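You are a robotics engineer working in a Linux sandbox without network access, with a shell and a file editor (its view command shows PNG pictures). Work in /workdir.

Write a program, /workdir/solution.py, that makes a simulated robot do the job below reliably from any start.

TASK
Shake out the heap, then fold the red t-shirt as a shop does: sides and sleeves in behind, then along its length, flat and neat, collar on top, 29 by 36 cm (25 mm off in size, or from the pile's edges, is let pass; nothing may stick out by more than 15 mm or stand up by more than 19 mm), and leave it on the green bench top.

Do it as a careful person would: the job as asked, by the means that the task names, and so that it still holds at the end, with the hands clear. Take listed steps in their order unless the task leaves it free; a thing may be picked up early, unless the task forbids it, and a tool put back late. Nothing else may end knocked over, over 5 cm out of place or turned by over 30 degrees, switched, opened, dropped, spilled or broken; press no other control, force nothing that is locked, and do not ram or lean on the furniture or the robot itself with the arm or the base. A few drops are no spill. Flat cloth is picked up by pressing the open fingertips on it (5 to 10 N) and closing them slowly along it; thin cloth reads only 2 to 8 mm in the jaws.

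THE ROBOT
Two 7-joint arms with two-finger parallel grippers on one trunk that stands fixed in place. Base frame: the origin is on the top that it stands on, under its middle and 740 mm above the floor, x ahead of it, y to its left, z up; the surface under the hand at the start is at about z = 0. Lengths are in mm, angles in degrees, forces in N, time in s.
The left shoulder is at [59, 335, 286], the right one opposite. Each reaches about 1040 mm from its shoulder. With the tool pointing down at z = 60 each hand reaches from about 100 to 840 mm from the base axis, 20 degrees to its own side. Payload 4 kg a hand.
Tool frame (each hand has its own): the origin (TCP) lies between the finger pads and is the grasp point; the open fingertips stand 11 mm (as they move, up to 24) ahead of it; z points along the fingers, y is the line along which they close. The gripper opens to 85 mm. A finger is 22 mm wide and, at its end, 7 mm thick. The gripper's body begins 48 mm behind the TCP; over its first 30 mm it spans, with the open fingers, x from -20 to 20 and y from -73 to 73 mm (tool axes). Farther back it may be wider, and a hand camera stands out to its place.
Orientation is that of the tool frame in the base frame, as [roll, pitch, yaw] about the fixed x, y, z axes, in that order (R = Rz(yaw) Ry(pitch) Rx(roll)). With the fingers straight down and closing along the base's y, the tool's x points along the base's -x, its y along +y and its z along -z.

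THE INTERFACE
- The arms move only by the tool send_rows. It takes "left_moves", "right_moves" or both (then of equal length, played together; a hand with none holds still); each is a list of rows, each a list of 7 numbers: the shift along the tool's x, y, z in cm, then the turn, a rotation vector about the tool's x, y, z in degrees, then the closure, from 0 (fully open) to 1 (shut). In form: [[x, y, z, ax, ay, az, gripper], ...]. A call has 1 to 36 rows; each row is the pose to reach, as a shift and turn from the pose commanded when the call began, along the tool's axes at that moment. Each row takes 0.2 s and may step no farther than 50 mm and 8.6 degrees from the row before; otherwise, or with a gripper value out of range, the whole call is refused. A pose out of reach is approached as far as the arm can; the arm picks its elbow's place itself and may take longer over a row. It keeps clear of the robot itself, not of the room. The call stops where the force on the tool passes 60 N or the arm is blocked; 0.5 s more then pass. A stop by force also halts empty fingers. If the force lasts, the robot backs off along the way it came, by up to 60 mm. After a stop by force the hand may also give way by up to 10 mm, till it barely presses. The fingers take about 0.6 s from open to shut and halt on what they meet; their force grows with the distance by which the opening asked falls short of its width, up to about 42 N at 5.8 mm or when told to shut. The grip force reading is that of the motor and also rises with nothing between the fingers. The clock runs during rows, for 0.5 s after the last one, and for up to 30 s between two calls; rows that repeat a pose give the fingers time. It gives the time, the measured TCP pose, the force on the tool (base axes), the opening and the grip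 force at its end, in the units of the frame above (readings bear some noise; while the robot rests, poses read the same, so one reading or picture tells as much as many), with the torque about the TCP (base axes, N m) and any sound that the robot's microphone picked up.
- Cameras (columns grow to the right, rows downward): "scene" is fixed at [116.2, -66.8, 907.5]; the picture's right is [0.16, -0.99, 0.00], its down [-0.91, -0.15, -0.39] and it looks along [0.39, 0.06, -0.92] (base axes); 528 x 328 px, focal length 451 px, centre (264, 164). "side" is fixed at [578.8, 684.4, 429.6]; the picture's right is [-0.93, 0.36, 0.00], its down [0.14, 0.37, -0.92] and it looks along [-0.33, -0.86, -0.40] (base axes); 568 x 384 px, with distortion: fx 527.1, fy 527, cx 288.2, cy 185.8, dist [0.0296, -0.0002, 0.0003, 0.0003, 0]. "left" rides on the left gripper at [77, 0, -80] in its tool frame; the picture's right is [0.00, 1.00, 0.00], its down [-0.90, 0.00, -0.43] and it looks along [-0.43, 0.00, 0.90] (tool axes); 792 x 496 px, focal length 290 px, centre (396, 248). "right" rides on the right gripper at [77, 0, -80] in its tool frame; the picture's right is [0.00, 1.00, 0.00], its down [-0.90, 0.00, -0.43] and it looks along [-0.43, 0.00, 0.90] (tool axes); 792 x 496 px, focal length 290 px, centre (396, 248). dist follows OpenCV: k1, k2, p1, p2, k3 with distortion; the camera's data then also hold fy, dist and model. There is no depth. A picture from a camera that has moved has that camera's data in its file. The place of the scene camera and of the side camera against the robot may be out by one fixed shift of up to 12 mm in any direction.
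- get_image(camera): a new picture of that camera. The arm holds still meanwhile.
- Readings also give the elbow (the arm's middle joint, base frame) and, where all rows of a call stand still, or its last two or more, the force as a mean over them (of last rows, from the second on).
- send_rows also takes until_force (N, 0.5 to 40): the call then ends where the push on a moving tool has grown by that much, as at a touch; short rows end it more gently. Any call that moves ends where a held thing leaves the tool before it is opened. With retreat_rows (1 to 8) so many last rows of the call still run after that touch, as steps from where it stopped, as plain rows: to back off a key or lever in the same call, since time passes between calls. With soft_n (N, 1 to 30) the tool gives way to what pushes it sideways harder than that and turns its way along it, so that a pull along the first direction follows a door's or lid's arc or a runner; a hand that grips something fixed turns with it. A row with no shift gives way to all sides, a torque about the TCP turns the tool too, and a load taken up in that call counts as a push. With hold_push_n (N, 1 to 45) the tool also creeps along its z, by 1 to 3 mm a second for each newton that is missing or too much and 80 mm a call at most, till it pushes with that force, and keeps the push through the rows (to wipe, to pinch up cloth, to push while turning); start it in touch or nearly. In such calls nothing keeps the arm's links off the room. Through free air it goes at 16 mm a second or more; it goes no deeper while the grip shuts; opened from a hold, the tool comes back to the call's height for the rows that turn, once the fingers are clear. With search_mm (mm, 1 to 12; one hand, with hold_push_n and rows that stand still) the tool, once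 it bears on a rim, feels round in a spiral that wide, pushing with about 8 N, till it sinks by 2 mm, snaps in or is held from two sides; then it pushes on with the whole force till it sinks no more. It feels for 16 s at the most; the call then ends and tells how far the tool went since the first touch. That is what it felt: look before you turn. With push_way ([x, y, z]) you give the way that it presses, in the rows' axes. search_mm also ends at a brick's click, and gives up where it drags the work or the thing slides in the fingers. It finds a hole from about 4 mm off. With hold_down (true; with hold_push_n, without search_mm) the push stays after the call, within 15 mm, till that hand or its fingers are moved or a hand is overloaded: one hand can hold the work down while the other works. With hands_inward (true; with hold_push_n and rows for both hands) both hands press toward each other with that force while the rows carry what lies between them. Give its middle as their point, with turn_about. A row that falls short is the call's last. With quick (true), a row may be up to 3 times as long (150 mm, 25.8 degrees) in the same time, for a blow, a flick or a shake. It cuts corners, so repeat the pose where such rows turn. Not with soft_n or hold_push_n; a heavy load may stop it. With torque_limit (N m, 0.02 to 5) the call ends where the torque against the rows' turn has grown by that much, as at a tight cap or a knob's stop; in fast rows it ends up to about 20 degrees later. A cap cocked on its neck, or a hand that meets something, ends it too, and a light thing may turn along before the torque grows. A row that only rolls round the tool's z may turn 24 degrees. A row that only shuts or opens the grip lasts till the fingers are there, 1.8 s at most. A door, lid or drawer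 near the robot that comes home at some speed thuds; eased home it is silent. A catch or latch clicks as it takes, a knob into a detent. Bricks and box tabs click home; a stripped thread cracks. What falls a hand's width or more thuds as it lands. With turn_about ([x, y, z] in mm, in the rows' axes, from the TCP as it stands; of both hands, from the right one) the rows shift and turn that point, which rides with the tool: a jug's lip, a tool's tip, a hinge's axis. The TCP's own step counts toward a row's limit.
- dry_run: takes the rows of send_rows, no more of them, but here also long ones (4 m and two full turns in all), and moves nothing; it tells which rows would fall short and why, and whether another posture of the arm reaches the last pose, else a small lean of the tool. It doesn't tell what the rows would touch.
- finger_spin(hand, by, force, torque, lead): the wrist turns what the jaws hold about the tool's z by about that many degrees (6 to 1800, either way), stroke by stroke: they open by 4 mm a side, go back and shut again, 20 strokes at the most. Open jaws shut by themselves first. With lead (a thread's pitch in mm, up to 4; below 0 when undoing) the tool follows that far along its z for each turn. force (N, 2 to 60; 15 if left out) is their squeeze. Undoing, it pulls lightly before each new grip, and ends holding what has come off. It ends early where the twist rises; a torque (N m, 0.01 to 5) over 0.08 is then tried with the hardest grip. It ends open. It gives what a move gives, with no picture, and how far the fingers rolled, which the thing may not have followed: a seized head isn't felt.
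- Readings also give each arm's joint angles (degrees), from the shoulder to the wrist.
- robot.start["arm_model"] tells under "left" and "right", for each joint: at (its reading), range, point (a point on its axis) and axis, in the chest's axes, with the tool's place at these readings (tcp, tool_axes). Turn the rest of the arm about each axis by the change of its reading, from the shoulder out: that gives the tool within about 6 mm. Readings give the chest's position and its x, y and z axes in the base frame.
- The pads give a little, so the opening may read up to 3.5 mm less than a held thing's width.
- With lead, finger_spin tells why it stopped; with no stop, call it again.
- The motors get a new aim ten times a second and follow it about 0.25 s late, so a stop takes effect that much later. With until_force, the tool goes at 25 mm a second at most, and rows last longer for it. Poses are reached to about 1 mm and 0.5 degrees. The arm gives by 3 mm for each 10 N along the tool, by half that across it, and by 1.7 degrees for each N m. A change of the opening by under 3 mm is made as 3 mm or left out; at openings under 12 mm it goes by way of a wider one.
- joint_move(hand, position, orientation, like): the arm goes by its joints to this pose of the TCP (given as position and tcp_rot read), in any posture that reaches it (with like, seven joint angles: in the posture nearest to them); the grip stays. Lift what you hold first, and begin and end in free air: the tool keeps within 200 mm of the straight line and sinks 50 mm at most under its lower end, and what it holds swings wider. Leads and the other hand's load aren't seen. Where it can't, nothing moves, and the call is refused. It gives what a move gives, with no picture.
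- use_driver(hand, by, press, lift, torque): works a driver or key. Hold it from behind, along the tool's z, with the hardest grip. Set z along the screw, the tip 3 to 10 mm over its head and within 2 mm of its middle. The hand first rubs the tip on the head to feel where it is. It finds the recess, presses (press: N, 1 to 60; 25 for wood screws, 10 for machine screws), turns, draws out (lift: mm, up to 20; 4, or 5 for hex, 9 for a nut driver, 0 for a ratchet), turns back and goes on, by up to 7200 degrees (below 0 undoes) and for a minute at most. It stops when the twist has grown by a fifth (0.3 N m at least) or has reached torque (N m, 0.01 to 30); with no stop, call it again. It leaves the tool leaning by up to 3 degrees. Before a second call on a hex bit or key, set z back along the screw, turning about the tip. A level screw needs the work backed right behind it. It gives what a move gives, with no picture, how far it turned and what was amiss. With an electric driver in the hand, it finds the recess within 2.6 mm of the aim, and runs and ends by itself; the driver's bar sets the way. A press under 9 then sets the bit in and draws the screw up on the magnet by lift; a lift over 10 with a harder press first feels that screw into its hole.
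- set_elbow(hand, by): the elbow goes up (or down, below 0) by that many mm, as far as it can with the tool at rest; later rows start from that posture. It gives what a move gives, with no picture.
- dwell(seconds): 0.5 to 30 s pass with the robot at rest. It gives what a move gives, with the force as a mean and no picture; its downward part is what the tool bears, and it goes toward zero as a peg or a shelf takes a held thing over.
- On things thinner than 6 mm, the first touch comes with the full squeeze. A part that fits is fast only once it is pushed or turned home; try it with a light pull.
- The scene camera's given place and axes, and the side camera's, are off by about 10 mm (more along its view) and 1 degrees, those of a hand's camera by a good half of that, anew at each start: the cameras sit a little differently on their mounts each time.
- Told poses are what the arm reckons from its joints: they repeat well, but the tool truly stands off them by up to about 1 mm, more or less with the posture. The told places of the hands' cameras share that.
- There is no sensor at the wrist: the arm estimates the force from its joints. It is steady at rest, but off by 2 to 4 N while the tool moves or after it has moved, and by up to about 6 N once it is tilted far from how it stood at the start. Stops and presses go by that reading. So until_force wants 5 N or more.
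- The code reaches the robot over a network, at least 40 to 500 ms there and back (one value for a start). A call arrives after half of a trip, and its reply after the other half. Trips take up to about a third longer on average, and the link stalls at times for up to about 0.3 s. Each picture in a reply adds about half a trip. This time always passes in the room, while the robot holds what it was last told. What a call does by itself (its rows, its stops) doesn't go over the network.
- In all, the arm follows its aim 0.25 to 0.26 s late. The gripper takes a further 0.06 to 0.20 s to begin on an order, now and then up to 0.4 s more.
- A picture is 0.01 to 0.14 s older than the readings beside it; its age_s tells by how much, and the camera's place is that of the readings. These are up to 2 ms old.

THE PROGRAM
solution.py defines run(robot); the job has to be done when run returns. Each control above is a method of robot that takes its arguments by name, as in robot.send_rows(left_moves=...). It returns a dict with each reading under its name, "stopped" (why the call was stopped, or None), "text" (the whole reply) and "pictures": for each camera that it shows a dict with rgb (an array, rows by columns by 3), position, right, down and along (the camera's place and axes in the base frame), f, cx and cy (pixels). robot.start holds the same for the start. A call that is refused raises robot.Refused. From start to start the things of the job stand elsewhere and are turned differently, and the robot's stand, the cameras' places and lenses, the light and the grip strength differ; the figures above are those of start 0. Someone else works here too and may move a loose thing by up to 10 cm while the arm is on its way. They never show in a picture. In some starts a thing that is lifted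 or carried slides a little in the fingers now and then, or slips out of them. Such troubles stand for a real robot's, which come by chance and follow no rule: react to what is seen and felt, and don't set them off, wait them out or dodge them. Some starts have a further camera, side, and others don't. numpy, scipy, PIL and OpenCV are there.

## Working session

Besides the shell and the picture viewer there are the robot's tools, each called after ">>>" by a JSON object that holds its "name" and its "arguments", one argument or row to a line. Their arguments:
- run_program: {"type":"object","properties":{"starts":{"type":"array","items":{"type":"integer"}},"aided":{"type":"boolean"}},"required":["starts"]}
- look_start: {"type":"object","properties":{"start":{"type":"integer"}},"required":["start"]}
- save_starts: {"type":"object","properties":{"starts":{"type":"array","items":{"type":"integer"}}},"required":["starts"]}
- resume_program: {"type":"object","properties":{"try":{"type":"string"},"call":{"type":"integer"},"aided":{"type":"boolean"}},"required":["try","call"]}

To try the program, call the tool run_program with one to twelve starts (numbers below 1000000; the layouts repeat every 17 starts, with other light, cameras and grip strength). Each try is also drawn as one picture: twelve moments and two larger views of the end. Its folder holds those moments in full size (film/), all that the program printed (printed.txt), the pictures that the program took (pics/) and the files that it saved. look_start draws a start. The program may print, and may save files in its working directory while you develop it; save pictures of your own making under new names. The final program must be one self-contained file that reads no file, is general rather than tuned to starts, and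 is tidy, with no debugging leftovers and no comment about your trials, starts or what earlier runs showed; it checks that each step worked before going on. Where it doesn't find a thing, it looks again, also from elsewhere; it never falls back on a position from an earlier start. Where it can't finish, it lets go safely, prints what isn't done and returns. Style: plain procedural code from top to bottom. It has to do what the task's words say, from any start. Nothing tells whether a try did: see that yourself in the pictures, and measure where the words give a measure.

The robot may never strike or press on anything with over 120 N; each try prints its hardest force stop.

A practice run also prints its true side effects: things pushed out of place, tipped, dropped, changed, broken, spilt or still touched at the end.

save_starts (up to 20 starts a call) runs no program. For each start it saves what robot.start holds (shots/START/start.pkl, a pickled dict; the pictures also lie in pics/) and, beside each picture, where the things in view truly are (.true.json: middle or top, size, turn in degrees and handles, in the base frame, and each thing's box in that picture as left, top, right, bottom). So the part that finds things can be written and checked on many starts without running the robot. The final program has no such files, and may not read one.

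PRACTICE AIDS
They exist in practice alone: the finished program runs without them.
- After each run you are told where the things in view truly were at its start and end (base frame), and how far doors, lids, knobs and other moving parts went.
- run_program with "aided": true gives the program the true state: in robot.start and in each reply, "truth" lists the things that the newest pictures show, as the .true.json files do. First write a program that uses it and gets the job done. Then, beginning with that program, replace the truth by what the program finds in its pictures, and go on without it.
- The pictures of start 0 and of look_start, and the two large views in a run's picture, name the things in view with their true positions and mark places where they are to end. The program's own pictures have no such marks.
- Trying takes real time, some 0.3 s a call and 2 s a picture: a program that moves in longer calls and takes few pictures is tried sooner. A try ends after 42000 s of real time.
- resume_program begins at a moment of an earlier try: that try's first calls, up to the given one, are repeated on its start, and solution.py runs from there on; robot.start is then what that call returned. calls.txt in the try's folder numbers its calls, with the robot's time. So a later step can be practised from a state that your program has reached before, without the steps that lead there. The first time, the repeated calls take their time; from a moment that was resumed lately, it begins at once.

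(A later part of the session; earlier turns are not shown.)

```bash
cd /workdir && cat src/a_motion.py
```

```text
"""Shake out a heaped t-shirt and fold it as a shop does, with two arms and their hand cameras."""
import contextlib
import itertools

import cv2
import numpy as np
from scipy.optimize import least_squares
from scipy.spatial import cKDTree
from scipy.spatial.transform import Rotation as Rot

HANDS = ("left", "right")
OTHER = {"left": "right", "right": "left"}
SIDE = {"left": 1, "right": -1}
UPPER_ARM, FOREARM, WRIST_TO_TIPS, SHOULDER_HEIGHT = 420.8, 314.3, 331.0, 286.0
# Balls that cover a gripper, its camera and the wrist: tool x, y, z and radius.
HAND_BALLS = np.array([[0, 0, 8, 14], [0, 45, -60, 28], [0, -45, -60, 28], [0, 0, -100, 44], [80, 0, -82, 22],
                       [-45, 0, -110, 24], [55, 24, -155, 26], [55, -24, -155, 26], [0, 0, -170, 46],
                       [0, 0, -240, 52], [0, 0, -310, 56]], float)
ARM_RADII = np.r_[HAND_BALLS[:, 3], 50, 50, 55, 72, 57, 52, 52]
JOINT_MARGINS, JOINT_WEIGHTS, MOST_RISK = np.array([8, 8, 8, 4, 8, 5, 10]), np.array([1, 1, 1, 3, 1, 1, 1]), 24

# What is known of the robot and the room, and the last readings.
W = {}


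class Trouble(Exception):
    """A step did not work out."""


class OutOfReach(Trouble):
    """A step can't be done where the shirt lies."""


def tell(text):
    print(f"{W['reply']['clock']:4.0f} s  {text}")


def unit(v):
    return np.asarray(v, float) / max(np.linalg.norm(v), 1e-9)


def heading(v):
    return np.degrees(np.arctan2(v[1], v[0]))


def direction(angle):
    return np.array([np.cos(np.radians(angle)), np.sin(np.radians(angle))])


def axes_of(angle):
    """Rows: the direction at this angle, and the one to its left."""
    return np.array([direction(angle), direction(angle + 90)])


def wrap(angle):
    return (angle + 180) % 360 - 180


def at(xy, z):
    return np.array([xy[0], xy[1], z], float)


# ---------------------------------------------------------------- arms
# A hand's state: the place of its fingertips (3), the way in which its camera stands out (yaw), the opening,
# and its lean (2) beyond the tilt that the arm needs at that place.

def load_arms(start):
    W["arm"], W["shoulder"], W["state"] = {}, {}, {}
    chest = np.array(start["chest position"], float)
    for hand in HANDS:
        model = start["arm_model"][hand]
        axes = np.array([unit(a) for a in model["axis"]])
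        points = np.array(model["point"]) + chest
        W["arm"][hand] = dict(at=np.array(model["at"]), limits=np.array(model["range"]).T, axes=axes, points=points,
                              skew=np.array([np.cross(np.eye(3), a) for a in axes]), tcp=model["tcp"] + chest,
                              tool=Rot.from_matrix(np.array(model["tool_axes"]).T).as_matrix())
        W["shoulder"][hand] = points[0, :2]
        sync(hand)


def forward(hand, q):
    """Tool place and axes, and the joints' places and axes, for a stack of postures."""
    arm = W["arm"][hand]
    a = np.radians(q - arm["at"])[..., None, None]
    turns = np.eye(3) + np.sin(a) * arm["skew"] + (1 - np.cos(a)) * (arm["skew"] @ arm["skew"])
    links = np.diff(np.vstack([arm["points"], arm["tcp"]]), axis=0)
    for j in range(1, 7):
        turns[:, j] = turns[:, j - 1] @ turns[:, j]
    ends = arm["points"][0] + np.cumsum((turns @ links[..., None])[..., 0], axis=1)
    joints = np.concatenate([np.broadcast_to(arm["points"][0], (len(q), 1, 3)), ends[:, :6]], axis=1)
    return ends[:, 6], turns[:, 6] @ arm["tool"], joints, (turns @ arm["axes"][..., None])[..., 0]


def cover(place, turn, joints):
    shoulder, elbow, wrist = joints[:, 1:2], joints[:, 3:4], joints[:, 5:6]
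    return np.concatenate([place[:, None] + HAND_BALLS[:, :3] @ turn.transpose(0, 2, 1),
                           wrist + (elbow - wrist) * np.array([.25, .5, .75, 1])[:, None],
                           elbow + (shoulder - elbow) * np.array([.25, .5, .75])[:, None]], axis=1)


def follow(hand, places, turns):
    """Postures that the arm takes along several paths, the balls that cover it, and how far it falls short."""
    low, high = W["arm"][hand]["limits"]
    q = np.tile(np.array(W["reply"][hand + "_joint angles"], float), (len(places), 1))
    place, turn, joints, axes = forward(hand, q)
    postures, balls, short = [], [], []
    for k in range(places.shape[1]):
        for step in range(3):
            d = turns[:, k] @ turn.transpose(0, 2, 1)
            error = np.c_[(places[:, k] - place) / 300, (d - d.transpose(0, 2, 1))[:, [2, 0, 1], [1, 2, 0]] / 2]
            if step == 2:
                break
            jac = np.concatenate([np.cross(axes, place[:, None] - joints) / 300, axes], axis=2)
            jac = jac * ((q > low) & (q < high) | (step == 0))[..., None]
            dq = jac @ np.linalg.solve(jac.transpose(0, 2, 1) @ jac + 1e-3 * np.eye(6), error[..., None])
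            q = np.clip(q + np.clip(np.degrees(dq[..., 0]), -25, 25), low, high)
            place, turn, joints, axes = forward(hand, q)
        postures.append(q)
        balls.append(cover(place, turn, joints))
        short.append(300 * np.linalg.norm(error, axis=1))
    return np.stack(postures, 1), np.stack(balls, 1), np.stack(short, 1)


def tilt_for(hand, places):
    """The least tilt of the fingers (a rotation vector) that leaves the arm at ease and the wrist off the wall."""
    out = places[:, :2] - W["shoulder"][hand]
    reach = np.linalg.norm(out, axis=1)[:, None]
    tilts = np.arange(-35, 120, 1.0)
    a = reach - WRIST_TO_TIPS * np.sin(np.radians(tilts))
    b = places[:, 2:] + WRIST_TO_TIPS * np.cos(np.radians(tilts)) - SHOULDER_HEIGHT
    span = np.hypot(a, b)
    bend = np.arccos(np.clip((span ** 2 - UPPER_ARM ** 2 - FOREARM ** 2) / (2 * UPPER_ARM * FOREARM), -1, 1))
    lift = np.arctan2(a, b) - np.arctan2(FOREARM * np.sin(bend), UPPER_ARM + FOREARM * np.cos(bend))
    wrist = 180 - tilts - np.degrees(lift + bend)
    strain = ((np.maximum(span - 700, 0) / 3) ** 2 + (np.maximum(275 - span, 0) / 3) ** 2
              + np.maximum(wrist - 100, 0) ** 2 + np.maximum(12 - wrist, 0) ** 2 + (np.maximum(90 - a, 0) / 10) ** 2)
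    cost = strain + 2 * np.abs(tilts)
    weight = np.exp(cost.min(1, keepdims=True) - cost)
    tilt = np.c_[out[:, 1], -out[:, 0]] / reach * ((weight * tilts).sum(1) / weight.sum(1))[:, None]
    if "bench" in W:
        back, left = W["bench"]["axes"]
        need = np.clip((places[:, :2] @ back - W["bench"]["wall"] + 130) / 3, -90, 32)
        tilt -= np.maximum(need + tilt @ left, 0)[:, None] * left
    return tilt


def tips_ahead(opening):
    """How far the fingertips stand ahead of the TCP."""
    return 11 + 53 * (np.cos(np.arcsin((opening / 2 - 5.1) / 57)) - 0.755)


def tips_offset(turns, opening):
    """From the TCP to the middle between the fingertips, taken at the height of their lowest corner."""
    axes = turns.as_matrix()
    sag = 8 * np.abs(axes[..., 2, 0:1]) + opening / 2 * np.abs(axes[..., 2, 1:2])
    return axes[..., 2] * tips_ahead(opening) - sag * [0, 0, 1]


def tool_poses(hand, states):
    places, index = np.unique(states[:, :3].round(3), axis=0, return_inverse=True)
    lean = np.c_[tilt_for(hand, places)[index.ravel()] + states[:, 5:7], np.zeros(len(states))]
    upright = Rot.from_euler("xz", np.c_[np.full(len(states), 180), states[:, 3]], degrees=True)
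    turns = Rot.from_rotvec(lean, degrees=True) * upright
    return states[:, :3] - tips_offset(turns, states[:, 4:5]), turns


def azimuth(hand, place):
    return heading(np.asarray(place[:2]) - W["shoulder"][hand])


def sync(hand):
    """Take the hand's state from its readings."""
    reply = W["reply"]
    turn = Rot.from_euler("xyz", reply[hand + "_tcp_rot"], degrees=True)
    z = turn.apply([0, 0, 1])
    opening = W["state"][hand][4] if hand in W["state"] else min(reply[hand + "_gripper_width"], 85)
    place = reply[hand + "_position"] + tips_offset(turn, opening)
    lean = unit(np.cross([0, 0, -1], z)) * np.degrees(np.arccos(np.clip(-z[2], -1, 1)))
    yaw = heading((Rot.from_rotvec(-lean, degrees=True) * turn).apply([1, 0, 0]))
    near = azimuth(hand, place) - SIDE[hand] * reply[hand + "_joint angles"][6]
    W["state"][hand] = np.r_[place, near + wrap(yaw - near), opening, lean[:2] - tilt_for(hand, place[None])[0]]


def place_of(hand):
    return W["state"][hand][:3].copy()


def pose(place=None, yaw=None, opening=None, lean=None, play=0):
    """A hand's goal; what is left out stays as it is, and the place may shift by about the play if need be."""
    goal = np.r_[np.full(7, np.nan), play]
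    for part, value in ((slice(0, 3), place), (3, yaw), (4, opening), (slice(5, 7), lean)):
        if value is not None:
            goal[part] = value
    return goal


# A way is a dict of goals by hand, maybe with a speed or a number of rows.

def goals_of(ways):
    """The present states of both hands, and then their goals in each way."""
    return np.array([[np.r_[W["state"][hand], 0] for hand in HANDS]]
                    + [[way.get(hand, pose()) for hand in HANDS] for way in ways])


def filled(goals):
    states = goals[..., :7].copy()
    for k in range(1, states.shape[-3]):
        states[..., k, :, :] = np.where(np.isnan(states[..., k, :, :]), states[..., k - 1, :, :], states[..., k, :, :])
    return states


def pacing(ways, quick=False, parts=12):
    """For each row that it takes to go through the ways, the share that each of their goals has in it."""
    states, fine = filled(goals_of(ways)), np.linspace(0, 1, parts + 1)
    between = states[:-1, None] + fine[:, None, None] * np.diff(states, axis=0)[:, None]
    speeds, need = np.array([(way.get("speed", 235), way.get("rows", 1) / parts) for way in ways]).T[..., None]
    for k, hand in enumerate(HANDS):
        places, turns = tool_poses(hand, between[:, :, k].reshape(-1, 7))
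        angles = np.r_[np.degrees((turns[:-1].inv() * turns[1:]).magnitude()), 0].reshape(len(ways), -1)[:, :-1]
        lengths = np.linalg.norm(np.diff(places.reshape(len(ways), -1, 3), axis=1), axis=2)
        need = np.maximum(need, np.maximum(angles / (20 if quick else 7.4), 5 * lengths / speeds))
    phases = []
    for k, steps in enumerate(need):
        clock, count = np.r_[0, np.cumsum(steps)], int(np.ceil(steps.sum() - 0.02))
        phases.extend(k + np.interp(np.linspace(0, clock[-1], count + 1)[1:], clock, fine))
    return np.maximum(1 - np.abs(np.array(phases)[:, None] - np.arange(len(ways) + 1)), 0)


def trace(ways, quick=False, parts=12):
    """Row by row states of both hands."""
    return np.tensordot(pacing(ways, quick, parts), filled(goals_of(ways)), 1)


def room_gaps(balls):
    """Least clearance between an arm and the walls, the things past the bench's end, the post and the arms' feet."""
    x, y, z = balls[..., 0], balls[..., 1], balls[..., 2]
    gaps = np.hypot(x + 0.2 * np.maximum(z - 90, 0), y) - np.where(z < 150, 65, 25)
    for foot in W["shoulder"].values():
        apart = np.hypot(np.hypot(x - foot[0], y - foot[1]), np.maximum(z - SHOULDER_HEIGHT, 0)) - 50
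        gaps[..., :-3] = np.minimum(gaps, apart)[..., :-3]
    gaps[..., 1:] = np.minimum(gaps, z)[..., 1:]
    if "bench" in W:
        bench = W["bench"]
        back, left = np.moveaxis(balls[..., :2] @ bench["axes"].T, -1, 0)
        gaps = np.minimum(gaps, np.minimum(bench["wall"] - back, left - bench["right"]))
        for past, height in ((80, 100), (200, 350)):
            gaps = np.minimum(gaps, np.hypot(np.maximum(bench["left"] + past - left, 0), np.maximum(z - height, 0)))
    return (gaps - ARM_RADII).min(-1)


def rehearse(traces):
    """For each row of several traces, by how much (in mm or degrees) the arms would fall short, or come nearer to
    a joint's end, to the room or to each other than is safe. What is too near already counts if it gets nearer."""
    start = np.broadcast_to(goals_of([])[..., :7], (len(traces), 1, 2, 7))
    traces, faults, bodies = np.concatenate([start, traces], axis=1), [], []
    for k, hand in enumerate(HANDS):
        paths, index = np.unique(traces[:, :, k].round(3), axis=0, return_inverse=True)
        places, turns = tool_poses(hand, paths.reshape(-1, 7))
        shape = paths.shape[:2]
        q, body, short = follow(hand, places.reshape(*shape, 3), turns.as_matrix().reshape(*shape, 3, 3))
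        low, high = W["arm"][hand]["limits"]
        ends = np.maximum(JOINT_MARGINS - np.minimum(q - low, high - q), 0) @ JOINT_WEIGHTS
        faults += [fault[index.ravel()] for fault in (2 * short - 3, ends, 16 - room_gaps(body))]
        bodies.append(body[index.ravel()].astype(np.float32))
    squares = [(body ** 2).sum(-1) for body in bodies]
    apart = np.sqrt(np.abs(squares[0][..., None] + squares[1][..., None, :] - 2 * bodies[0] @ bodies[1].swapaxes(2, 3)))
    faults = np.maximum(np.stack(faults + [18 - (apart - ARM_RADII[:, None] - ARM_RADII).min((2, 3))], -1), 0)
    return np.maximum(faults[:, 1:] - faults[:, :1], 0)


def ease(ways):
    """Turn and lean the hands, and shift the goals that have play, as little as lets the arms get through.

    Gives the new ways, the risk that is left, and a measure of how much was changed.
    """
    goals, shares = goals_of(ways), pacing(ways)
    states, give = filled(goals), np.zeros(goals.shape)
    travelled = np.linalg.norm(np.diff(states[..., :2], axis=0), axis=-1)
    free = np.maximum(np.minimum(travelled / 100, 1), states[1:, :, 2] > 150) * ~np.isnan(goals[1:, :, :7]).all(-1)
    give[1:, :, [3, 5, 6]] = (free * (free > 0.3))[..., None] * [12, 8, 8]
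    give[..., :2], give[..., 2] = goals[..., 7:] / 5, np.minimum(goals[..., 7], states[..., 2] - 100) / 5
    pressing = (states[..., 2] < 4) & (states[..., 4] > 0)
    tilts = np.stack([tilt_for(hand, states[:, k, :3]) for k, hand in enumerate(HANDS)], 1)

    def outcome(xs):
        change = np.zeros((len(xs),) + goals.shape)
        change[:, give > 0] = xs * give[give > 0]
        turned = np.cumsum(change[..., :7] * [0, 0, 0, 1, 0, 1, 1], axis=1)
        varied = filled(goals + change * (np.arange(8) < 3)) + turned
        faults = rehearse(np.einsum("rk,nkhs->nrhs", shares, varied))
        askew = ((tilts + varied[..., 5:7]) * np.moveaxis(direction(varied[..., 3]), 0, -1)).sum(-1)[:, pressing]
        aslant = np.maximum(np.linalg.norm(varied[:, 1:, :, 5:7], axis=-1) - 20, 0).reshape(len(xs), -1)
        strain = np.c_[xs, (turned[..., [3, 5, 6]] / [20, 12, 12]).reshape(len(xs), -1), 1.5 * askew, aslant / 3]
        return varied, faults, strain

    def errors(xs):
        _, faults, strain = outcome(xs)
        return np.c_[faults.reshape(len(xs), -1), strain]

    def slopes(x):
        tried = errors(x + 0.1 * np.eye(len(x) + 1, len(x), -1))
        return (tried[1:] - tried[0]).T / 0.1

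    x = np.zeros((give > 0).sum())
    (varied,), (faults,), (strain,) = outcome(x[None])
    if len(x) and faults.max(0).sum() > (MOST_RISK - 4 if all("eased" in way for way in ways) else 3):
        x = least_squares(lambda x: errors(x[None])[0], x, slopes, ftol=0.02, max_nfev=14).x
        (varied,), (faults,), (strain,) = outcome(x[None])
    ways = [dict(way, eased=True, **dict(zip(HANDS, np.c_[state, [0, 0]]))) for way, state in zip(ways, varied[1:])]
    return ways, faults.max(0).sum(), np.linalg.norm(strain)


def choose(plans, costs=0):
    """The best of several lists of ways: its index, its eased ways, its risk and how awkward it is."""
    traces = [trace(ways) for ways in plans]
    lengths = np.array([len(rows) for rows in traces])
    faults = rehearse(np.array([rows[np.minimum(np.arange(lengths.max()), len(rows) - 1)] for rows in traces]))
    costs, found = lengths / 2 + costs, []
    for k in np.argsort(costs + np.sqrt((faults ** 2).sum((1, 2))) / 3)[:8]:
        ways, risk, strain = ease(plans[k])
        found.append(dict(index=k, ways=ways, risk=risk, bother=4 * max(risk - 3, 0) + 2 * strain))
        if risk < 5 and strain < 6:
            break
    log("choose of", len(plans), [(int(f["index"]), round(f["bother"]), round(f["risk"])) for f in found], why(min(found, key=lambda plan: costs[plan["index"]] + plan["bother"])["ways"]))  #DEV
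    return min(found, key=lambda plan: (plan["risk"] > MOST_RISK - 4, costs[plan["index"]] + plan["bother"]))


def play(rows, **options):
    """Send a trace; it is trouble if it doesn't run to its end."""
    hands = [k for k, hand in enumerate(HANDS) if not np.allclose(rows[:, k], W["state"][hand])]
    for first in range(0, len(rows) if hands else 0, 36):
        call, ends = {}, {}
        for k in hands:
            hand, states = HANDS[k], rows[first:first + 36, k]
            places, turns = tool_poses(hand, np.vstack([W["state"][hand], states]))
            back = turns[0].inv()
            call[hand + "_moves"] = np.c_[back.apply(places[1:] - places[0]) / 10,
                                          (back * turns[1:]).as_rotvec(degrees=True),
                                          np.clip(1 - states[:, 4] / 85, 0, 1)].tolist()
            ends[hand] = states[-1].copy(), places[-1]
        reply = W["reply"] = W["robot"].send_rows(**call, **options)
        missed = 0
        for hand, (state, place) in ends.items():
            if not reply["stopped"]:
                W["state"][hand] = state
            elif reply[hand + "_gripper_width"] > 16 or W["state"][hand][4] > 0:
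                W["state"][hand][4] = min(reply[hand + "_gripper_width"], 85)
            miss = np.linalg.norm(place - reply[hand + "_position"])
            missed = max(missed, miss)
            if reply["stopped"] or miss > 15 or miss > 5 and state[2] > 100 and state[4] > 0:
                sync(hand)
        report(call, options, missed)  #DEV
        if reply["stopped"] or missed > 30:
            raise Trouble(reply["stopped"] or "an arm fell short")


def move(*ways, quick=False):
    ways, risk, strain = ease(ways)
    log("risk", round(risk), "strain", round(strain, 1), why(ways)) if risk > 2 or strain > 1 else None  #DEV
    if risk > MOST_RISK:
        raise Trouble("the way is not free")
    play(trace(ways, quick, 96), **({"quick": True} if quick else {}))
```

```bash
cd /workdir && cat src/d_hands.py src/d_plans.py
```

```text
# ---------------------------------------------------------------- handling cloth

HOVER, JAWS, PATIENCE = 110.0, 42.0, 450.0


def holds(hand):
    return W["state"][hand][4] == 0 and W["reply"][hand + "_gripper_width"] > 1


def carry(*ways, quick=False):
    """Move with cloth in hand, and make sure that it is still there."""
    holders = [hand for hand in HANDS if holds(hand)]
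    move(*ways, quick=quick)
    if not all(holds(hand) for hand in holders):
        raise Trouble("the cloth slipped out")


def detour(goal):
    """Ways to a goal by a halfway point that has play, so that the arms can get round each other and the room."""
    return [{hand: np.r_[(W["state"][hand] + goal[hand][:7]) / 2, 150] for hand in goal}, goal]


def travel(*goals):
    """Take the hands to the best of several goals."""
    carry(*choose([detour(goal) for goal in goals])["ways"])


def both(frame, ahead, height, span, yaws=None, **rest):
    """Goals for the two hands, this far apart along a frame's line, but neither farther out than it may go."""
    back, out = W["bench"]["axes"][0], {}
    for hand in HANDS:
        to_wall = W["bench"]["wall"] - 26 - spot_in(frame, 0, SIDE[hand] * span / 2, 0)[:2] @ back
        out[hand] = min(ahead, frame.get("limits", {}).get(hand, ahead), to_wall / (frame["axes"][0] @ back))
    half = np.sqrt(max(span ** 2 - (out["left"] - out["right"]) ** 2, 0)) / 2
    return {hand: pose(spot_in(frame, out[hand], SIDE[hand] * half, height), yaws and yaws[hand], **rest)
            for hand in HANDS}


def hanging(frame, span, yaws=None, **rest):
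    return both(frame, frame["hang"], HANG_HEIGHT, span, yaws, **rest)


def perch(frame, hand, ahead, across, height, view):
    """A pose near this one, off the walls and with the arm at ease, looking to its own side (1) or the other (-1)."""
    shifts = np.array(list(itertools.product(range(-200, 201, 10), repeat=2)), float)
    origin, angle, points = frame["origin"][None], frame["angle"], shifts + [ahead, across]
    spots = spread(origin, angle, points)[0]
    strained = np.abs(reach_to(origin, angle, points, SIDE[hand])[0] - 530) - 70
    walled, past = 120 - wall_gaps(origin, angle, points)[0], spots @ W["bench"]["axes"][1] - W["bench"]["left"] - 60
    cost = np.abs(shifts) @ [0.5, 1.5] + np.maximum(strained, 0) + 5 * np.maximum(np.maximum(walled, past), 0)
    return pose(at(spots[cost.argmin()], height), angle - SIDE[hand] * view * 90, 85, (0, 0), play=80)


def park(hand):
    return perch(W["lanes"][OTHER[hand]], hand, 0, SIDE[hand] * 450, 360, -1)


def look(frame, aside=0):
    """Pictures from both hands, high over the bench."""
    W["middle"] = spot_in(frame, 260, 0, 0)[:2]  #DEV
    travel(*[{hand: perch(frame, hand, 240, aside + SIDE[hand] * 190, 450, view) for hand, view in zip(HANDS, views)}
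             for views in itertools.product((1, -1), repeat=2)])
    raise_elbows()
    return [shoot(hand) for hand in HANDS]


def levelled(hand, spot, yaw):
    """The lean with which both fingertips meet the bench together."""
    return -direction(yaw) * (tilt_for(hand, at(spot, 0)[None])[0] @ direction(yaw))


def plan_reach(choices, costs, then=lambda grips, yaws: [], height=HOVER, crosswise=25, outward=0):
    """Plan how to bring open hands over one of several sets of grips (by hand: a spot, and the line of the pleat).

    The wrists are turned so that the ways given by then(grips, yaws) can follow. At a cost, a pleat may lie crosswise;
    it is then taken a little outward, away from the other hand's.
    """
    plans, notes = [], []
    for grips, cost in zip(choices, costs):
        middle = np.mean([spot for spot, _ in grips.values()], axis=0)
        for twists in itertools.product((0, 90, 180, 270), repeat=len(grips)):
            spots, yaws = {}, {}
            for (hand, (spot, line)), twist in zip(grips.items(), twists):
                spots[hand] = spot + (outward if twist % 180 else 0) * unit(spot - middle)
                yaws[hand] = azimuth(hand, spot) + wrap(line + twist - azimuth(hand, spot))
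            over = {hand: pose(at(spot, height), yaws[hand], JAWS, levelled(hand, spot, yaws[hand]))
                    for hand, spot in spots.items()}
            plans.append(detour(over) + [{hand: pose(at(spot, 0)) for hand, spot in spots.items()}] + then(spots, yaws))
            notes.append((spots, cost, crosswise * np.count_nonzero(np.mod(twists, 180))))
    plan = choose(plans, [cost + twisted for _, cost, twisted in notes])
    spots, _, twisted = notes[plan["index"]]
    log("crosswise", twisted) if twisted else None  #DEV
    return dict(plan, spots=spots, bother=plan["bother"] + twisted)


def reach(plan):
    """Bring the hands over the plan's spots; gives those, and the ways that are to follow the pinch."""
    if plan["risk"] > MOST_RISK - 4:
        raise OutOfReach("the arms can't do it from here")
    move(*plan["ways"][:2])
    return plan["spots"], plan["ways"][3:]


def check_unmoved(spots, mask):
    """From just above, see that the cloth still lies as it did; gives the pictures."""
    inner, outer = cv2.erode(mask, disc(12)) > 0, cv2.dilate(mask, disc(70)) == 0
    pictures = [shoot(hand) for hand in spots]
    for picture, spot in zip(pictures, spots.values()):
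        cloth, bare = [e[0] > 0.5 for e in evidence([picture])]
        near = np.linalg.norm(GRID - np.float32(spot), axis=-1) < 130
        gone, come = (bare & inner & near).sum(), (cloth & outer & near & W["top"]).sum()
        log("unmoved", picture["name"], gone, come, (inner & near).sum())  #DEV
        if gone > 0.25 * (inner & near).sum() or come * CELL ** 2 > 3000:
            raise Trouble("the shirt has moved")
    return pictures


def pinch(spots, height=0.0, toward=(0, 0)):
    """Press the open fingertips on the cloth, close them slowly along it and lift a little.

    With toward, the finger on that side stays in place and the other one does all the gathering.
    """
    sweep = {hand: direction(W["state"][hand][3] + 90) for hand in spots}
    sweep = {hand: line * (line @ toward) for hand, line in sweep.items()}
    for attempt in range(3):
        opening, z = JAWS + 12 * attempt, height - 1.5 * attempt
        ends = {hand: spot + sweep[hand] * (JAWS - 9) / 2 for hand, spot in spots.items()}

        def way(width, lift, rows=1):
            return dict({hand: pose(at(end - sweep[hand] * max(width - 9, 0) / 2, z + lift), opening=width)
                         for hand, end in ends.items()}, rows=rows)

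        closing = [way(width, 0) for width in (*np.linspace(opening, 9, 5)[1:], 0)]
        move(way(opening, 20, 1 + attempt), way(opening, 0, 2), *closing, way(0, 1.5), way(0, 16, 2))
        spots = {hand: spot for hand, spot in spots.items() if not holds(hand)}
        if not spots:
            return
    raise Trouble("the fingers caught no cloth")


def shake(*hands):
    tops = {hand: place_of(hand) for hand in hands}
    carry(*[dict({hand: pose(top - [0, 0, dip]) for hand, top in tops.items()}, speed=600)
            for dip in (110, 0, 110, 0, 0, 0)], quick=True)


def stretch(frame, span, most=830):
    """Draw the hands apart till the cloth between them is taut; gives the span at which it is lightly so."""
    def pull():
        return np.subtract(W["reply"]["right_force"], W["reply"]["left_force"])[:2] @ frame["axes"][1]

    slack = pull()
    while pull() - slack < 6 and span < most:
        span = min(span + (28 if pull() - slack < 2.5 else 14), most)
        carry(hanging(frame, span))
        log("stretch", round(span), round(pull() - slack, 1))  #DEV
    return span - np.clip(4.5 * (pull() - slack - 3), 0, 30)


def laying(frame, span):
    """The ways by which hanging cloth is swung outward, laid down toward the robot and let go."""
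    (near, far), drag = sorted(frame["limits"].values()), frame["drag"]
    return [dict(both(frame, far, HANG_HEIGHT, span), speed=600, rows=3),
            dict(both(frame, far, far - drag, span), speed=340),
            *[both(frame, ahead, ahead - drag, span) for ahead in (near, 100) if ahead < far - 10],
            dict(both(frame, 20, 8, span), speed=130), dict(both(frame, 10, 8, span, opening=38), rows=4),
            both(frame, 10, HOVER, span)]


def lay_down(frame, span):
    """Shake the cloth that hangs from both hands, and lay it down."""
    frame = suited(frame, span)
    raise_elbows(35)
    carry(hanging(frame, span - 18))
    shake(*HANDS)
    move(*laying(frame, span), quick=True)


def let_go():
    """Lower whatever is held onto the bench, open the hands and take them clear."""
    for hand in HANDS:
        sync(hand)
    holders = [hand for hand in HANDS if holds(hand)]
    if any(place_of(hand)[2] > 150 for hand in holders):
        goal = {hand: park(hand) for hand in HANDS}
        for hand in holders:
            spot = spot_in(W["lanes"][holders[0]], 0, SIDE[hand] * 140, 80)
            goal[hand] = pose(spot, azimuth(hand, spot), 0, (0, 0), play=80)
        with contextlib.suppress(Trouble):
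            travel({hand: pose(at(goal[hand], max(goal[hand][2], 420)), lean=(0, 0), play=80) for hand in HANDS})
            travel(goal)
    with contextlib.suppress(Trouble):
        play(trace([dict({hand: pose(place_of(hand) + [0, 0, 4], opening=50) for hand in HANDS}, rows=4)], parts=96))
    try:
        move({hand: pose(at(place_of(hand), max(place_of(hand)[2] + 20, 200)), play=40) for hand in HANDS})
        travel({hand: park(hand) for hand in HANDS})
    except Trouble:
        for hand in HANDS:
            reposture(hand, park(hand))


# ---------------------------------------------------------------- plans for the steps

def plan_diagonal(frame, held, span):
    """Plan how to take cloth that is held by two far corners to where it can hang, stretch it and lay it down."""
    return choose([[hanging(frame, held - 50, dict(zip(HANDS, yaws)), lean=(0, 0)), hanging(frame, held - 10),
                    hanging(frame, span)] + laying(frame, span)
                   for yaws in itertools.product(frame["angle"] + np.array([90, -90]), repeat=2)])


def plan_hang(frame, left, right):
    """Plan how to lift the shirt by two spots and lay it down again."""
    span, line = np.linalg.norm(left - right), heading(left - right)
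    frame = suited(frame, span)

    def then(_, yaws):
        yaws = {hand: yaws[hand] + wrap(frame["angle"] + 90 - line) for hand in HANDS}
        lifting = [hanging(frame, span - 40, yaws, opening=0, lean=(0, 0)), hanging(frame, span - 10)]
        return lifting + laying(frame, span)

    return plan_reach([{"left": (left, line), "right": (right, line)}], [0], then)


def plan_roll(spots, ends, way, top, run, rests, **options):
    """Plan how to pinch cloth at two spots, roll it over to the ends no higher than top, let go and stroke it flat.

    It comes down along this run for each millimetre of its height, and is let go at the heights given by rests.
    """
    starts = spots + way * JAWS / 2
    peaks = np.minimum(top, 0.38 * (ends - starts) @ way)
    slopes, orders = np.outer(peaks, way), [HANDS, HANDS[::-1]]
    if abs(spots[0, 1] - spots[1, 1]) > 300:
        del orders[int(spots[0, 1] > spots[1, 1])]

    def then(hands, _):
        def stage(places, heights, opening=0, **pace):
            return dict({hand: pose(at(place, height), opening=opening, lean=(0, 0))
                         for hand, place, height in zip(hands, places, heights)}, **pace)

        return [stage(starts + 1.28 * slopes, peaks, speed=200), stage(ends - run * slopes, peaks, speed=220),
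                stage(ends, rests, speed=130), stage(ends + 10 * way, rests, JAWS, rows=4),
                stage(ends + 55 * way, np.add(rests, 4), JAWS, rows=3), stage(ends + 60 * way, [HOVER] * 2, JAWS)]

    return plan_reach([{hand: (spot, heading(way) + 90) for hand, spot in zip(hands, spots)} for hands in orders],
                      [0, 0], then, **options)


def plan_side(spots, hinge, way):
    """Plan the fold of a sleeve and a hem corner about the line through the hinge."""
    starts = spots + way * JAWS / 2
    return plan_roll(spots, starts + 2 * np.outer((hinge - starts) @ way, way), way, 140, 1.28, (14, 9))


def plan_length(tops, hems, way):
    """Plan the fold that takes two spots of the shoulders' edge onto two spots of the hem."""
    return plan_roll(tops + way * JAWS / 2, hems - 14 * way, way, 88, 0.2, (21, 21), crosswise=200, outward=12)


def plan_frame(collar, span=np.linalg.norm(HEM_GRIP - SHOULDER_GRIP)):
    """Of the likely lines along which to lay the shirt down, the one from which the arms do best."""
    best = dict(cost=np.inf)
    for frame in likely_frames(collar, span):
        if frame["cost"] > best["cost"] - 10:
            break
        middle, (ahead, across) = (SHOULDER_GRIP[1] + HEM_GRIP[1]) / 2, frame["axes"]

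        def spots(*points):
            return frame["origin"] + (np.array(points) + [FIRST_FOLD, -middle]) @ [ahead, -collar * across]

        if collar:
            sleeve = (min(CUFF_CORNER[0], frame["extent"] - FIRST_FOLD - 16), CUFF_CORNER[1])
            lanes = (INSET - FIRST_FOLD, WIDTH - INSET - FIRST_FOLD)
            plans = [plan_hang(frame, *spots(SHOULDER_GRIP, HEM_GRIP)[::collar]),
                     plan_side(spots(sleeve, HEM_CORNER), frame["origin"] + WIDTH * ahead, -ahead),
                     plan_length(*[spots(*[(x, y) for x in lanes]) for y in (28, LENGTH)], -collar * across)]
        else:
            ends = [(spot_in(frame, 20, side * (span / 2 - 35), 0)[:2], frame["angle"] + 90) for side in (1, -1)]
            plans = [plan_diagonal(frame, 620, span), plan_reach([dict(zip(HANDS, ends))], [0], crosswise=10)]
        log("try", collar, round(span), {k: I(frame[k]) for k in ("cost", "origin", "angle", "extent")}, I(list(frame["limits"].values())), [(round(p["bother"]), round(p["risk"])) for p in plans])  #DEV
        frame["cost"] += sum(plan["bother"] for plan in plans) / 2
        best = min(best, frame, key=lambda frame: frame["cost"])
    log("frame", collar, {k: I(best[k]) for k in ("cost", "origin", "angle", "extent")}, I(list(best["limits"].values())))  #DEV
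    return best
```

```bash
cd /workdir && cat src/c_shirt.py; cat dev/rp.py dev/kinbot.py
```

```text
# ---------------------------------------------------------------- the shirt's shape
# Points of the shirt: sideways from its middle line, and down from the top of the collar.

LENGTH, WIDTH, PILE_LENGTH = 678.0, 290.0, 360.0
HALF_OUTLINE = np.array([(0, 17), (40, 12), (78, 0), (83, 20), (208, 62), (302, 124), (366, 186), (289, 290),
                         (242, 282), (247, LENGTH), (0, LENGTH)], float)
SHOULDER_GRIP, HEM_GRIP = np.array([153, 66.0]), np.array([166, LENGTH - 28])
HEM_CORNER, CUFF_CORNER, SLEEVE_ROOT = np.array([228, LENGTH - 20]), np.array([338, 188.0]), np.array([225, 112.0])
# Where those two grips put the first fold, how far the other sleeve and side reach from it, and how far inside its
# edges the folded strip is taken.
FIRST_FOLD, SLEEVE_DROP, BODY_DROP, INSET = 135.0, 501.0, 382.0, 32.0
# Where the two hands pat the pile: along it from the hem, and across it from its middle.
PATS = np.array([[(18, -80), (-12, 125)], [(-12, -125), (18, 80)],
                 *[[(along, -122), (along, 122)] for along in (-95, -178, -250, -294)],
                 [(-288, -45), (-275, 128)], [(-275, -128), (-288, 45)]])


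def spaced(polygon, step):
    """Evenly spaced points round a polygon, and the outward normals there."""
    closed = np.vstack([polygon, polygon[:1]])
    run = np.r_[0, np.cumsum(np.linalg.norm(np.diff(closed, axis=0), axis=1))]
    marks = np.arange(0, run[-1] - step / 2, step)
    points = np.c_[np.interp(marks, run, closed[:, 0]), np.interp(marks, run, closed[:, 1])]
    along = np.roll(points, -1, 0) - np.roll(points, 1, 0)
    outward = np.c_[along[:, 1], -along[:, 0]] * np.sign(cv2.contourArea(points.astype(np.float32), True))
    return points, outward / np.maximum(np.linalg.norm(outward, axis=1, keepdims=True), 1e-9)


OUTLINE, NORMALS = spaced(np.vstack([HALF_OUTLINE, HALF_OUTLINE[-2:0:-1] * [-1, 1]]), 5.0)
# The collar and the sleeves tell more about how the shirt lies than its straight sides do.
TELLING = np.where(OUTLINE[:, 1] < 330, 1.3, 0.7)


def peaks_of(merit, count):
    """The best few local peaks of a merit that runs round in a ring."""
    round_it = np.max([np.roll(merit, k) for k in range(-7, 8)], axis=0)
    peaks = np.nonzero(merit == round_it)[0]
    return peaks[np.argsort(-merit[peaks])[:count]]


def placed(fit, points):
    """Points of the shirt in the base frame; a fit is the angle of its sideways axis and its collar's place."""
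    return np.asarray(points) @ axes_of(fit[0]) + fit[1:]


def depth_in(frame, points):
    return (np.asarray(points) - frame["origin"]) @ frame["axes"][0]


def rough_fits(mask, frame):
    """The few places where the shirt's outline agrees best with the mask's, away from where it was let go."""
    step, size = 8, 170
    b, a = np.meshgrid(*[step * (np.arange(size) - size // 2)] * 2, indexing="ij")
    middle = frame["origin"] + 150 * frame["axes"][0]
    gap = CELL * (cv2.distanceTransform(1 - mask, cv2.DIST_L2, 5) - cv2.distanceTransform(mask, cv2.DIST_L2, 5))
    gap = gap[cell_of(middle + np.dstack([b, a]) @ frame["axes"])]
    astray = np.clip((gap - 22) / 35, 0, 1) * np.where(b + 150 < frame["extent"] - 30, 0.8, 0.1)
    field = (np.exp(-(gap / 13) ** 2) - astray) * np.clip((b + 150 - 45) / 40, 0, 1)
    centre, found = np.array([0, LENGTH / 2]), []
    for angle in range(0, 360, 3):
        stamp = np.zeros((121, 121), np.float32)
        np.add.at(stamp, tuple(np.round((OUTLINE - centre) @ axes_of(angle) / step + 60).astype(int).T), TELLING)
        score = cv2.filter2D(field.astype(np.float32), -1, stamp, borderType=cv2.BORDER_CONSTANT)
        k = np.unravel_index(score.argmax(), score.shape)
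        turn = frame["angle"] + angle
        found.append((score[k], np.r_[turn, middle + [b[k], a[k]] @ frame["axes"] - centre @ axes_of(turn)]))
    return [found[k][1] for k in peaks_of(np.array([f[0] for f in found]), 3)]


def matches(fit, edge, gate):
    """For each point of the shirt's outline, the nearest point of the seen edge, and whether that is a match."""
    points, normals = placed(fit, OUTLINE), NORMALS @ axes_of(fit[0])
    _, nearest = cKDTree(np.c_[edge[0], 25 * edge[1]]).query(np.c_[points, 25 * normals])
    good = (np.linalg.norm(edge[0][nearest] - points, axis=1) < gate) & ((edge[1][nearest] * normals).sum(1) > 0.7)
    return edge[0][nearest], good


def fine_fit(fit, edge, focus=None):
    """Pull a fit onto the seen edge, all over or mainly round one point of the shirt."""
    weight = np.ones(len(OUTLINE))
    if focus is not None:
        weight = np.exp(-(np.linalg.norm(OUTLINE - focus, axis=1) / 130) ** 2) + 0.004
    for gate in (36, 30, 24, 20, 16, 16) if focus is None else (70, 55, 40, 30, 22, 16, 16):
        seen, good = matches(fit, edge, gate)
        points, normals = placed(fit, OUTLINE), NORMALS @ axes_of(fit[0])
        error, arm = ((seen - points) * normals).sum(1), points - fit[1:]
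        slopes = np.c_[np.radians(arm[:, 0] * normals[:, 1] - arm[:, 1] * normals[:, 0]), normals]
        trust = (weight * good / (1 + (error / (gate / 3)) ** 2))[:, None] * slopes
        fit = fit + np.linalg.solve(trust.T @ slopes + np.diag([1, 0.02, 0.02]), trust.T @ error)
    return fit


def read_shirt(mask, frame):
    """Make out the part of the shirt that lies flat beyond the edge at which it was let go."""
    points, normals = spaced(outline_of(mask), 6.0)
    normals = normals + np.roll(normals, 1, 0) + np.roll(normals, -1, 0)
    normals /= np.maximum(np.linalg.norm(normals, axis=1, keepdims=True), 1e-9)
    depth = depth_in(frame, points)
    loose = (depth > 130) | (depth > 30) & (normals @ frame["axes"][0] > -0.6)
    if min(loose.sum(), (~loose).sum()) < 50:
        return None
    edge = points[loose], normals[loose]
    found = []
    for fit in rough_fits(mask, frame):
        fit = fine_fit(fit, edge)
        good, out = matches(fit, edge, 18)[1], depth_in(frame, placed(fit, OUTLINE))
        due = (out > 60) & (good | (out < frame["extent"] - 30))
        turned_round = frame["collar"] * direction(fit[0] + 90) @ frame["axes"][1] > 0
        merit = 5 * TELLING @ (due * (1.4 * good - 0.4)) - 350 * turned_round
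        found.append((merit, dict(fit=fit, edge=edge, near=points[~loose], due=due, share=good[due].mean())))
    log("fit", [(round(m), round(f["share"], 2), I(f["fit"])) for m, f in found])  #DEV
    merit, shirt = max(found, key=lambda f: f[0])
    return shirt if merit > 480 else None


def locate(shirt, point):
    """A point of the shirt in the base frame by the outline round it, and how well that outline is matched."""
    fit = fine_fit(shirt["fit"], shirt["edge"], point)
    round_it = (np.linalg.norm(OUTLINE - point, axis=1) < 125) & shirt["due"]
    return placed(fit, point), (matches(fit, shirt["edge"], 10)[1] & round_it).sum() / max(round_it.sum(), 25)


def neckline(shirt, pictures):
    """Above zero if the dark band of the low front neckline shows, below if not; None if that part isn't seen."""
    if locate(shirt, np.array([0, 20.0]))[1] < 0.4:
        return None
    fit = fine_fit(shirt["fit"], shirt["edge"], np.array([0, 20.0]))
    grid = placed(fit, np.stack(np.meshgrid(np.arange(-100, 101), np.arange(0, 141)), -1)).astype(np.float32)
    across = np.linspace(-62, 62, 60)
    band = np.c_[100 + across, 91 - across ** 2 / 79]
    normals = np.c_[across, np.full(len(across), 39.5)] / np.hypot(across, 39.5)[:, None]
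    contrasts = []
    for picture in pictures:
        if sample(picture, picture["free"].astype(np.float32), grid, 3.0)[30:120, 30:170].mean() > 0.95:
            red = np.log(np.asarray(picture["rgb"], np.float32)[..., 0] + 8)
            patch = cv2.GaussianBlur(sample(picture, red, grid, 3.0), (0, 0), 2.5)
            for shift in itertools.product(range(-15, 16, 3), repeat=2):
                inner, middle, outer = [patch[tuple(np.round(band + shift + step * normals).astype(int).T[::-1])]
                                        for step in (-19, 0, 21)]
                contrasts.append(np.median((np.minimum(inner, outer) - middle).reshape(3, -1), axis=1).min())
    log("neck", round(float(max(contrasts)), 3) if contrasts else None)  #DEV
    return max(contrasts) - 0.02 if contrasts else None


def corners_of(mask):
    """Spots just inside the mask's outline, the way inward from each, and how well a corner stands out there."""
    points = spaced(outline_of(mask), 6.0)[0]
    blurred = [cv2.GaussianBlur(mask.astype(np.float32), (0, 0), s / CELL) for s in (16, 36)]
    sharpness = 1 - (blurred[0] + blurred[1])[cell_of(points)]
    inward = np.stack([slope[cell_of(points)] for slope in np.gradient(blurred[0])], 1)
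    inward /= np.maximum(np.linalg.norm(inward, axis=1, keepdims=True), 1e-9)
    spots = points + 22 * inward
    return spots, heading(inward.T), sharpness - np.maximum(45 - W["room"][cell_of(spots)], 0) / 60


# ---------------------------------------------------------------- where to lay it

HANG_HEIGHT = 590.0
# How far apart the hands may be when they hold two far corners.
DIAGONALS = (790, 700)


def spread(origins, angle, points):
    """Points (ahead, across) laid out from each of several origins."""
    return origins[:, None] + np.asarray(points, float) @ axes_of(angle)


def room_at(origins, angle, points):
    return W["room"][cell_of(spread(origins, angle, points))]


def reach_to(origins, angle, points, side):
    return np.linalg.norm(spread(origins, angle, points) - W["shoulder"][HANDS[(1 - side) // 2]], axis=-1)


def wall_gaps(origins, angle, points):
    back, left = np.moveaxis(spread(origins, angle, points) @ W["bench"]["axes"].T, -1, 0)
    return np.minimum(W["bench"]["wall"] - back, left - W["bench"]["right"] - 40)


def excess(values):
    return np.maximum(values, 0).max(1)


def folding_cost(origins, angle, collar):
    """How little room there is to fold the shirt, with the middle of its first fold at each origin."""
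    body = [(BODY_DROP, collar * a) for a in range(-320, 260, 48)] + [(230, collar * 360), (135, collar * 350)]
    room = room_at(origins, angle, body + [(b, -collar * 320) for b in range(0, 383, 48)])
    cost = 3 * excess(8 - room) + 0.15 * excess(60 - room)
    cost += 0.5 * excess(85 - wall_gaps(origins, angle, [(BODY_DROP - 20, -collar * 300)]))
    cost += excess(50 - wall_gaps(origins, angle, [(WIDTH - INSET, collar * 320), (WIDTH - INSET, -collar * 350)]))
    room = room_at(origins, angle, [(INSET, collar * a) for a in range(-350, 311, 20)])
    cost += 2 * excess(49 - room) + 0.3 * excess(104 - room)
    cost += 0.3 * excess(175 - reach_to(origins, angle, [(INSET, -collar * a) for a in range(-310, 351, 60)], -collar))
    cost += excess(reach_to(origins, angle, [(WIDTH - INSET, -collar * 350)], collar) - 1000)
    cost += excess(reach_to(origins, angle, [(INSET, collar * 310)], -collar) - 800)
    pile = spread(origins, angle, [(b, -collar * a) for b in (-12, WIDTH + 12) for a in (-10, 385)])
    return cost + 3 * excess(pile @ W["bench"]["axes"][1] - W["bench"]["left"])


def likely_frames(collar, span):
    """Lines along which hands this far apart could lay the shirt down, the most promising ones first: by a folded
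    side, with the collar to the left (1) or right (-1), or by two far corners (0)."""
    origins = np.array(list(itertools.product(range(40, 420, 5), range(-400, 480, 12))), float)
    origins, depths, found = origins[W["room"][cell_of(origins)] > 0], np.arange(250, 591, 5), []

    def run_of(free):
        return depths[np.maximum(np.cumprod(free, axis=1).sum(1) - 1, 0)]

    for angle in W["bench"]["angle"] + np.arange(-60, 61, 3):
        cost, limits = np.full(len(origins), 0.6 * abs(angle) ** 0.7 + 10 * max(abs(angle) - 50, 0)), {}
        deepest = np.min([run_of(room_at(origins, angle, [(b, across) for b in depths]) > 5)
                          for across in ((collar * 200, collar * 90) if collar else (-150, 0, 150))], axis=0)
        for side in (1, -1):
            line, end = [(b, side * span / 2) for b in depths], [(10, side * span / 2)]
            limits[side] = np.minimum(run_of((wall_gaps(origins, angle, line) > 28)
                                             & (reach_to(origins, angle, line, side) < 880)), deepest + 30)
            near = reach_to(origins, angle, end, side)
            cost += 2 * excess(130 - near) + 0.3 * excess(200 - near) + excess(near - 700)
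            arm = np.linspace(spread(origins, angle, end)[:, 0], W["shoulder"][HANDS[(1 - side) // 2]], 12, axis=1)
            cost += 0.7 * excess(np.linspace(130, 100, 12) - np.linalg.norm(arm, axis=-1))
            cost += excess(150 - reach_to(origins, angle, end, -side))
            cost += excess(40 - room_at(origins, angle, end)) + 0.2 * excess(90 - room_at(origins, angle, end))
        limits = {side: np.minimum(limits[side], limits[-side] + (40 if side == -collar else 160)) for side in (1, -1)}
        edge = room_at(origins, angle, [(0, a) for a in np.linspace(-span / 2 - 20, span / 2 + 20, 41)])
        inside = room_at(origins, angle, [(b, a * (span - b) / 14) for b in range(40, 241, 50) for a in range(-7, 8)])
        cost += 3 * excess(3 - edge) + 0.2 * excess(30 - edge) + 1000 * (inside < 0).any(1)
        depth = (limits[1] + limits[-1]) / 2 + 0.3 * collar * (limits[1] - limits[-1])
        if collar:
            cost += 0.15 * (590 - depth) + 25 * (depth < SLEEVE_DROP + 25) + 0.6 * np.maximum(440 - depth, 0)
            cost += 2 * np.maximum(405 - depth, 0) + 2 * np.maximum(BODY_DROP + 10 - limits[-collar], 0)
            cost += folding_cost(origins, angle, collar)
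        else:
            cost += 0.05 * (590 - depth) + 0.7 * np.maximum(490 - depth, 0) + 0.03 * np.abs(origins[:, 1])
            sides = room_at(origins, angle, [(b, side * (span - b) / 2) for b in (0, 150, 300) for side in (1, -1)])
            cost += excess(20 - sides) + 0.2 * excess(90 - sides)
        for k in np.argsort(cost)[:40]:
            far = max(limits[1][k], limits[-1][k])
            drag = np.clip((far - 410) / 3, 10, 60)
            found.append(dict(cost=cost[k], origin=origins[k], angle=angle, axes=axes_of(angle), span=span, drag=drag,
                              limits={hand: limits[SIDE[hand]][k] for hand in HANDS}, extent=min(depth[k], far - drag),
                              hang=far - (300 if far < 540 else 100), collar=collar))
    frames = []
    for frame in sorted(found, key=lambda frame: frame["cost"]):
        gaps = [np.linalg.norm(frame["origin"] - f["origin"]) + 5 * abs(frame["angle"] - f["angle"]) for f in frames]
        if min(gaps, default=np.inf) > 45:
            frames.append(frame)
    return frames[:6]


def suited(frame, span):
    """The frame, moved along its line so that hands this far apart, not as planned, have room at its near end."""
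    shifts = np.linspace(-0.5, 0.5, 11) * (frame["span"] - span)
    origins = frame["origin"] + np.outer(shifts, frame["axes"][1])
    room = room_at(origins, frame["angle"], [(10, span / 2), (10, -span / 2)])
    return dict(frame, origin=origins[(excess(100 - room) + 0.1 * np.abs(shifts)).argmin()])


def spot_in(frame, ahead, across, height):
    return at(frame["origin"] + np.array([ahead, across]) @ frame["axes"], height)


def plan_lane(holder):
    """A free line across the bench, along which this hand can draw the shirt out for the other one to take its end."""
    origins = np.array(list(itertools.product(range(200, 620, 20), range(-400, 480, 20))), float)
    side, found = SIDE[holder], []
    line = np.array([(0, side * a) for a in range(-315, 421, 105)])
    for angle in W["bench"]["angle"] * np.array([0, 0.25, 0.5, 0.75, 1]):
        room = room_at(origins, angle, line)
        cost = np.maximum(190 - room, 0).mean(1) + excess(50 - room) + 0.05 * np.abs(origins[:, 1])
        cost += 2 * excess(110 - wall_gaps(origins, angle, line))
        cost += 0.5 * excess(np.abs(reach_to(origins, angle, line[1:], side) - 500) - 150)
        cost += 0.5 * excess(np.abs(reach_to(origins, angle, line[:4], -side) - 480) - 150)
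        found.append((cost.min(), dict(origin=origins[cost.argmin()], angle=angle, axes=axes_of(angle))))
    log("lane", [(round(c), I(f["origin"])) for c, f in found])  #DEV
    return min(found, key=lambda f: f[0])[1]
# replay the hang on real states with the kinematic robot: rp.py pattern...
import sys; sys.path.insert(0,'/workdir/dev')
from dv import *
from kinbot import *
import multiprocessing as mp,time,re
D=D+pickle.load(open('/workdir/loc/ds7.pkl','rb'))
def job(d):
    n=int(re.split('[@#]',d['name'][2:])[0])%17;m=np.unpackbits(d['mask'])[:700*1100].reshape(700,1100);out=[];t=time.time()
    S.log=lambda *a:None;r=fresh(S,n,d['bench'],d['room']);perch(S);S.shoot=lambda h:None;S.check_unmoved=lambda *a:[];S.show=lambda *a:None;S.tell=lambda *a:None
    def full(f):
        f=dict(f);f.setdefault('span',584);f.setdefault('limits',dict(zip(S.HANDS,f.get('lim',[500,500]))));return f
    S.W['frames']=d['frames'];f=d['frame'];S.W['pictures']=None
    try:
        S.look(f);sh=S.W['shirt']=S.read_shirt(m,f);side=sh and S.open_side(sh,m,f)
        if not side:return d['name']+' no side'
        r.taut=max(side['apart'],np.linalg.norm(side['top']-side['hem']))+(25 if side['exact'] else 45)
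        S.log=lambda *a:out.append(' '.join(map(str,a))[:230]) if a[0] in('choose of','risk','joint_move') and (a[0]!='risk' or a[1]>8) else None
        S.hang_by_side(side,m);res='ok'
    except S.Trouble as e:res='TROUBLE '+str(e)
    return f"{d['name']} L{n} c{side['collar']} {S.I(side['top'])} {S.I(side['hem'])} {res} ({time.time()-t:.0f}s)\n"+''.join('      '+o+'\n' for o in out)
if __name__=='__main__':
    with mp.Pool(2) as p:
        for x in p.imap(job,[d for d in D if any(re.search(a,d['name']) for a in sys.argv[1:])]):print(x.rstrip(),flush=True)
# kinematics-only robot
import sys; sys.path.insert(0,'/workdir/dev')
import mock,numpy as np,pickle,copy
class Kin(mock.Robot):
    taut=620
    def pic(s,k):return {}
    def snap(s):pass
    def enter(s):pass
    def truth(s):return []
    def tick(s,T=.1):
        s.clock+=T
        for h in s.q:s.w[h]=s.g[h];s.held[h]=True if s.g[h]<1 else None
    def forces(s):
        F={h:np.zeros(3) for h in s.q}
        if all(s.held.values()):
            d=np.subtract(*[mock.fk(s.M[h],s.q[h])[0] for h in s.q]);L=np.linalg.norm(d);f=max(0,L-s.taut+30)*.1*d/L;F={'left':-f,'right':f}
        return F
def fresh(S,n,bench,room):
    r=Kin(n,1,aided=False);S.W.clear();S.W.update(robot=r,reply=r.start,cast={},fix={});S.load_arms(r.start)
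    S.W.update(bench=bench,room=room.astype(np.float32));return r
def perch(S):
    S.W['lanes']={h:S.plan_lane(h) for h in S.HANDS}
    for h in S.HANDS:S.sync(h);S.reposture(h,S.park(h))
```

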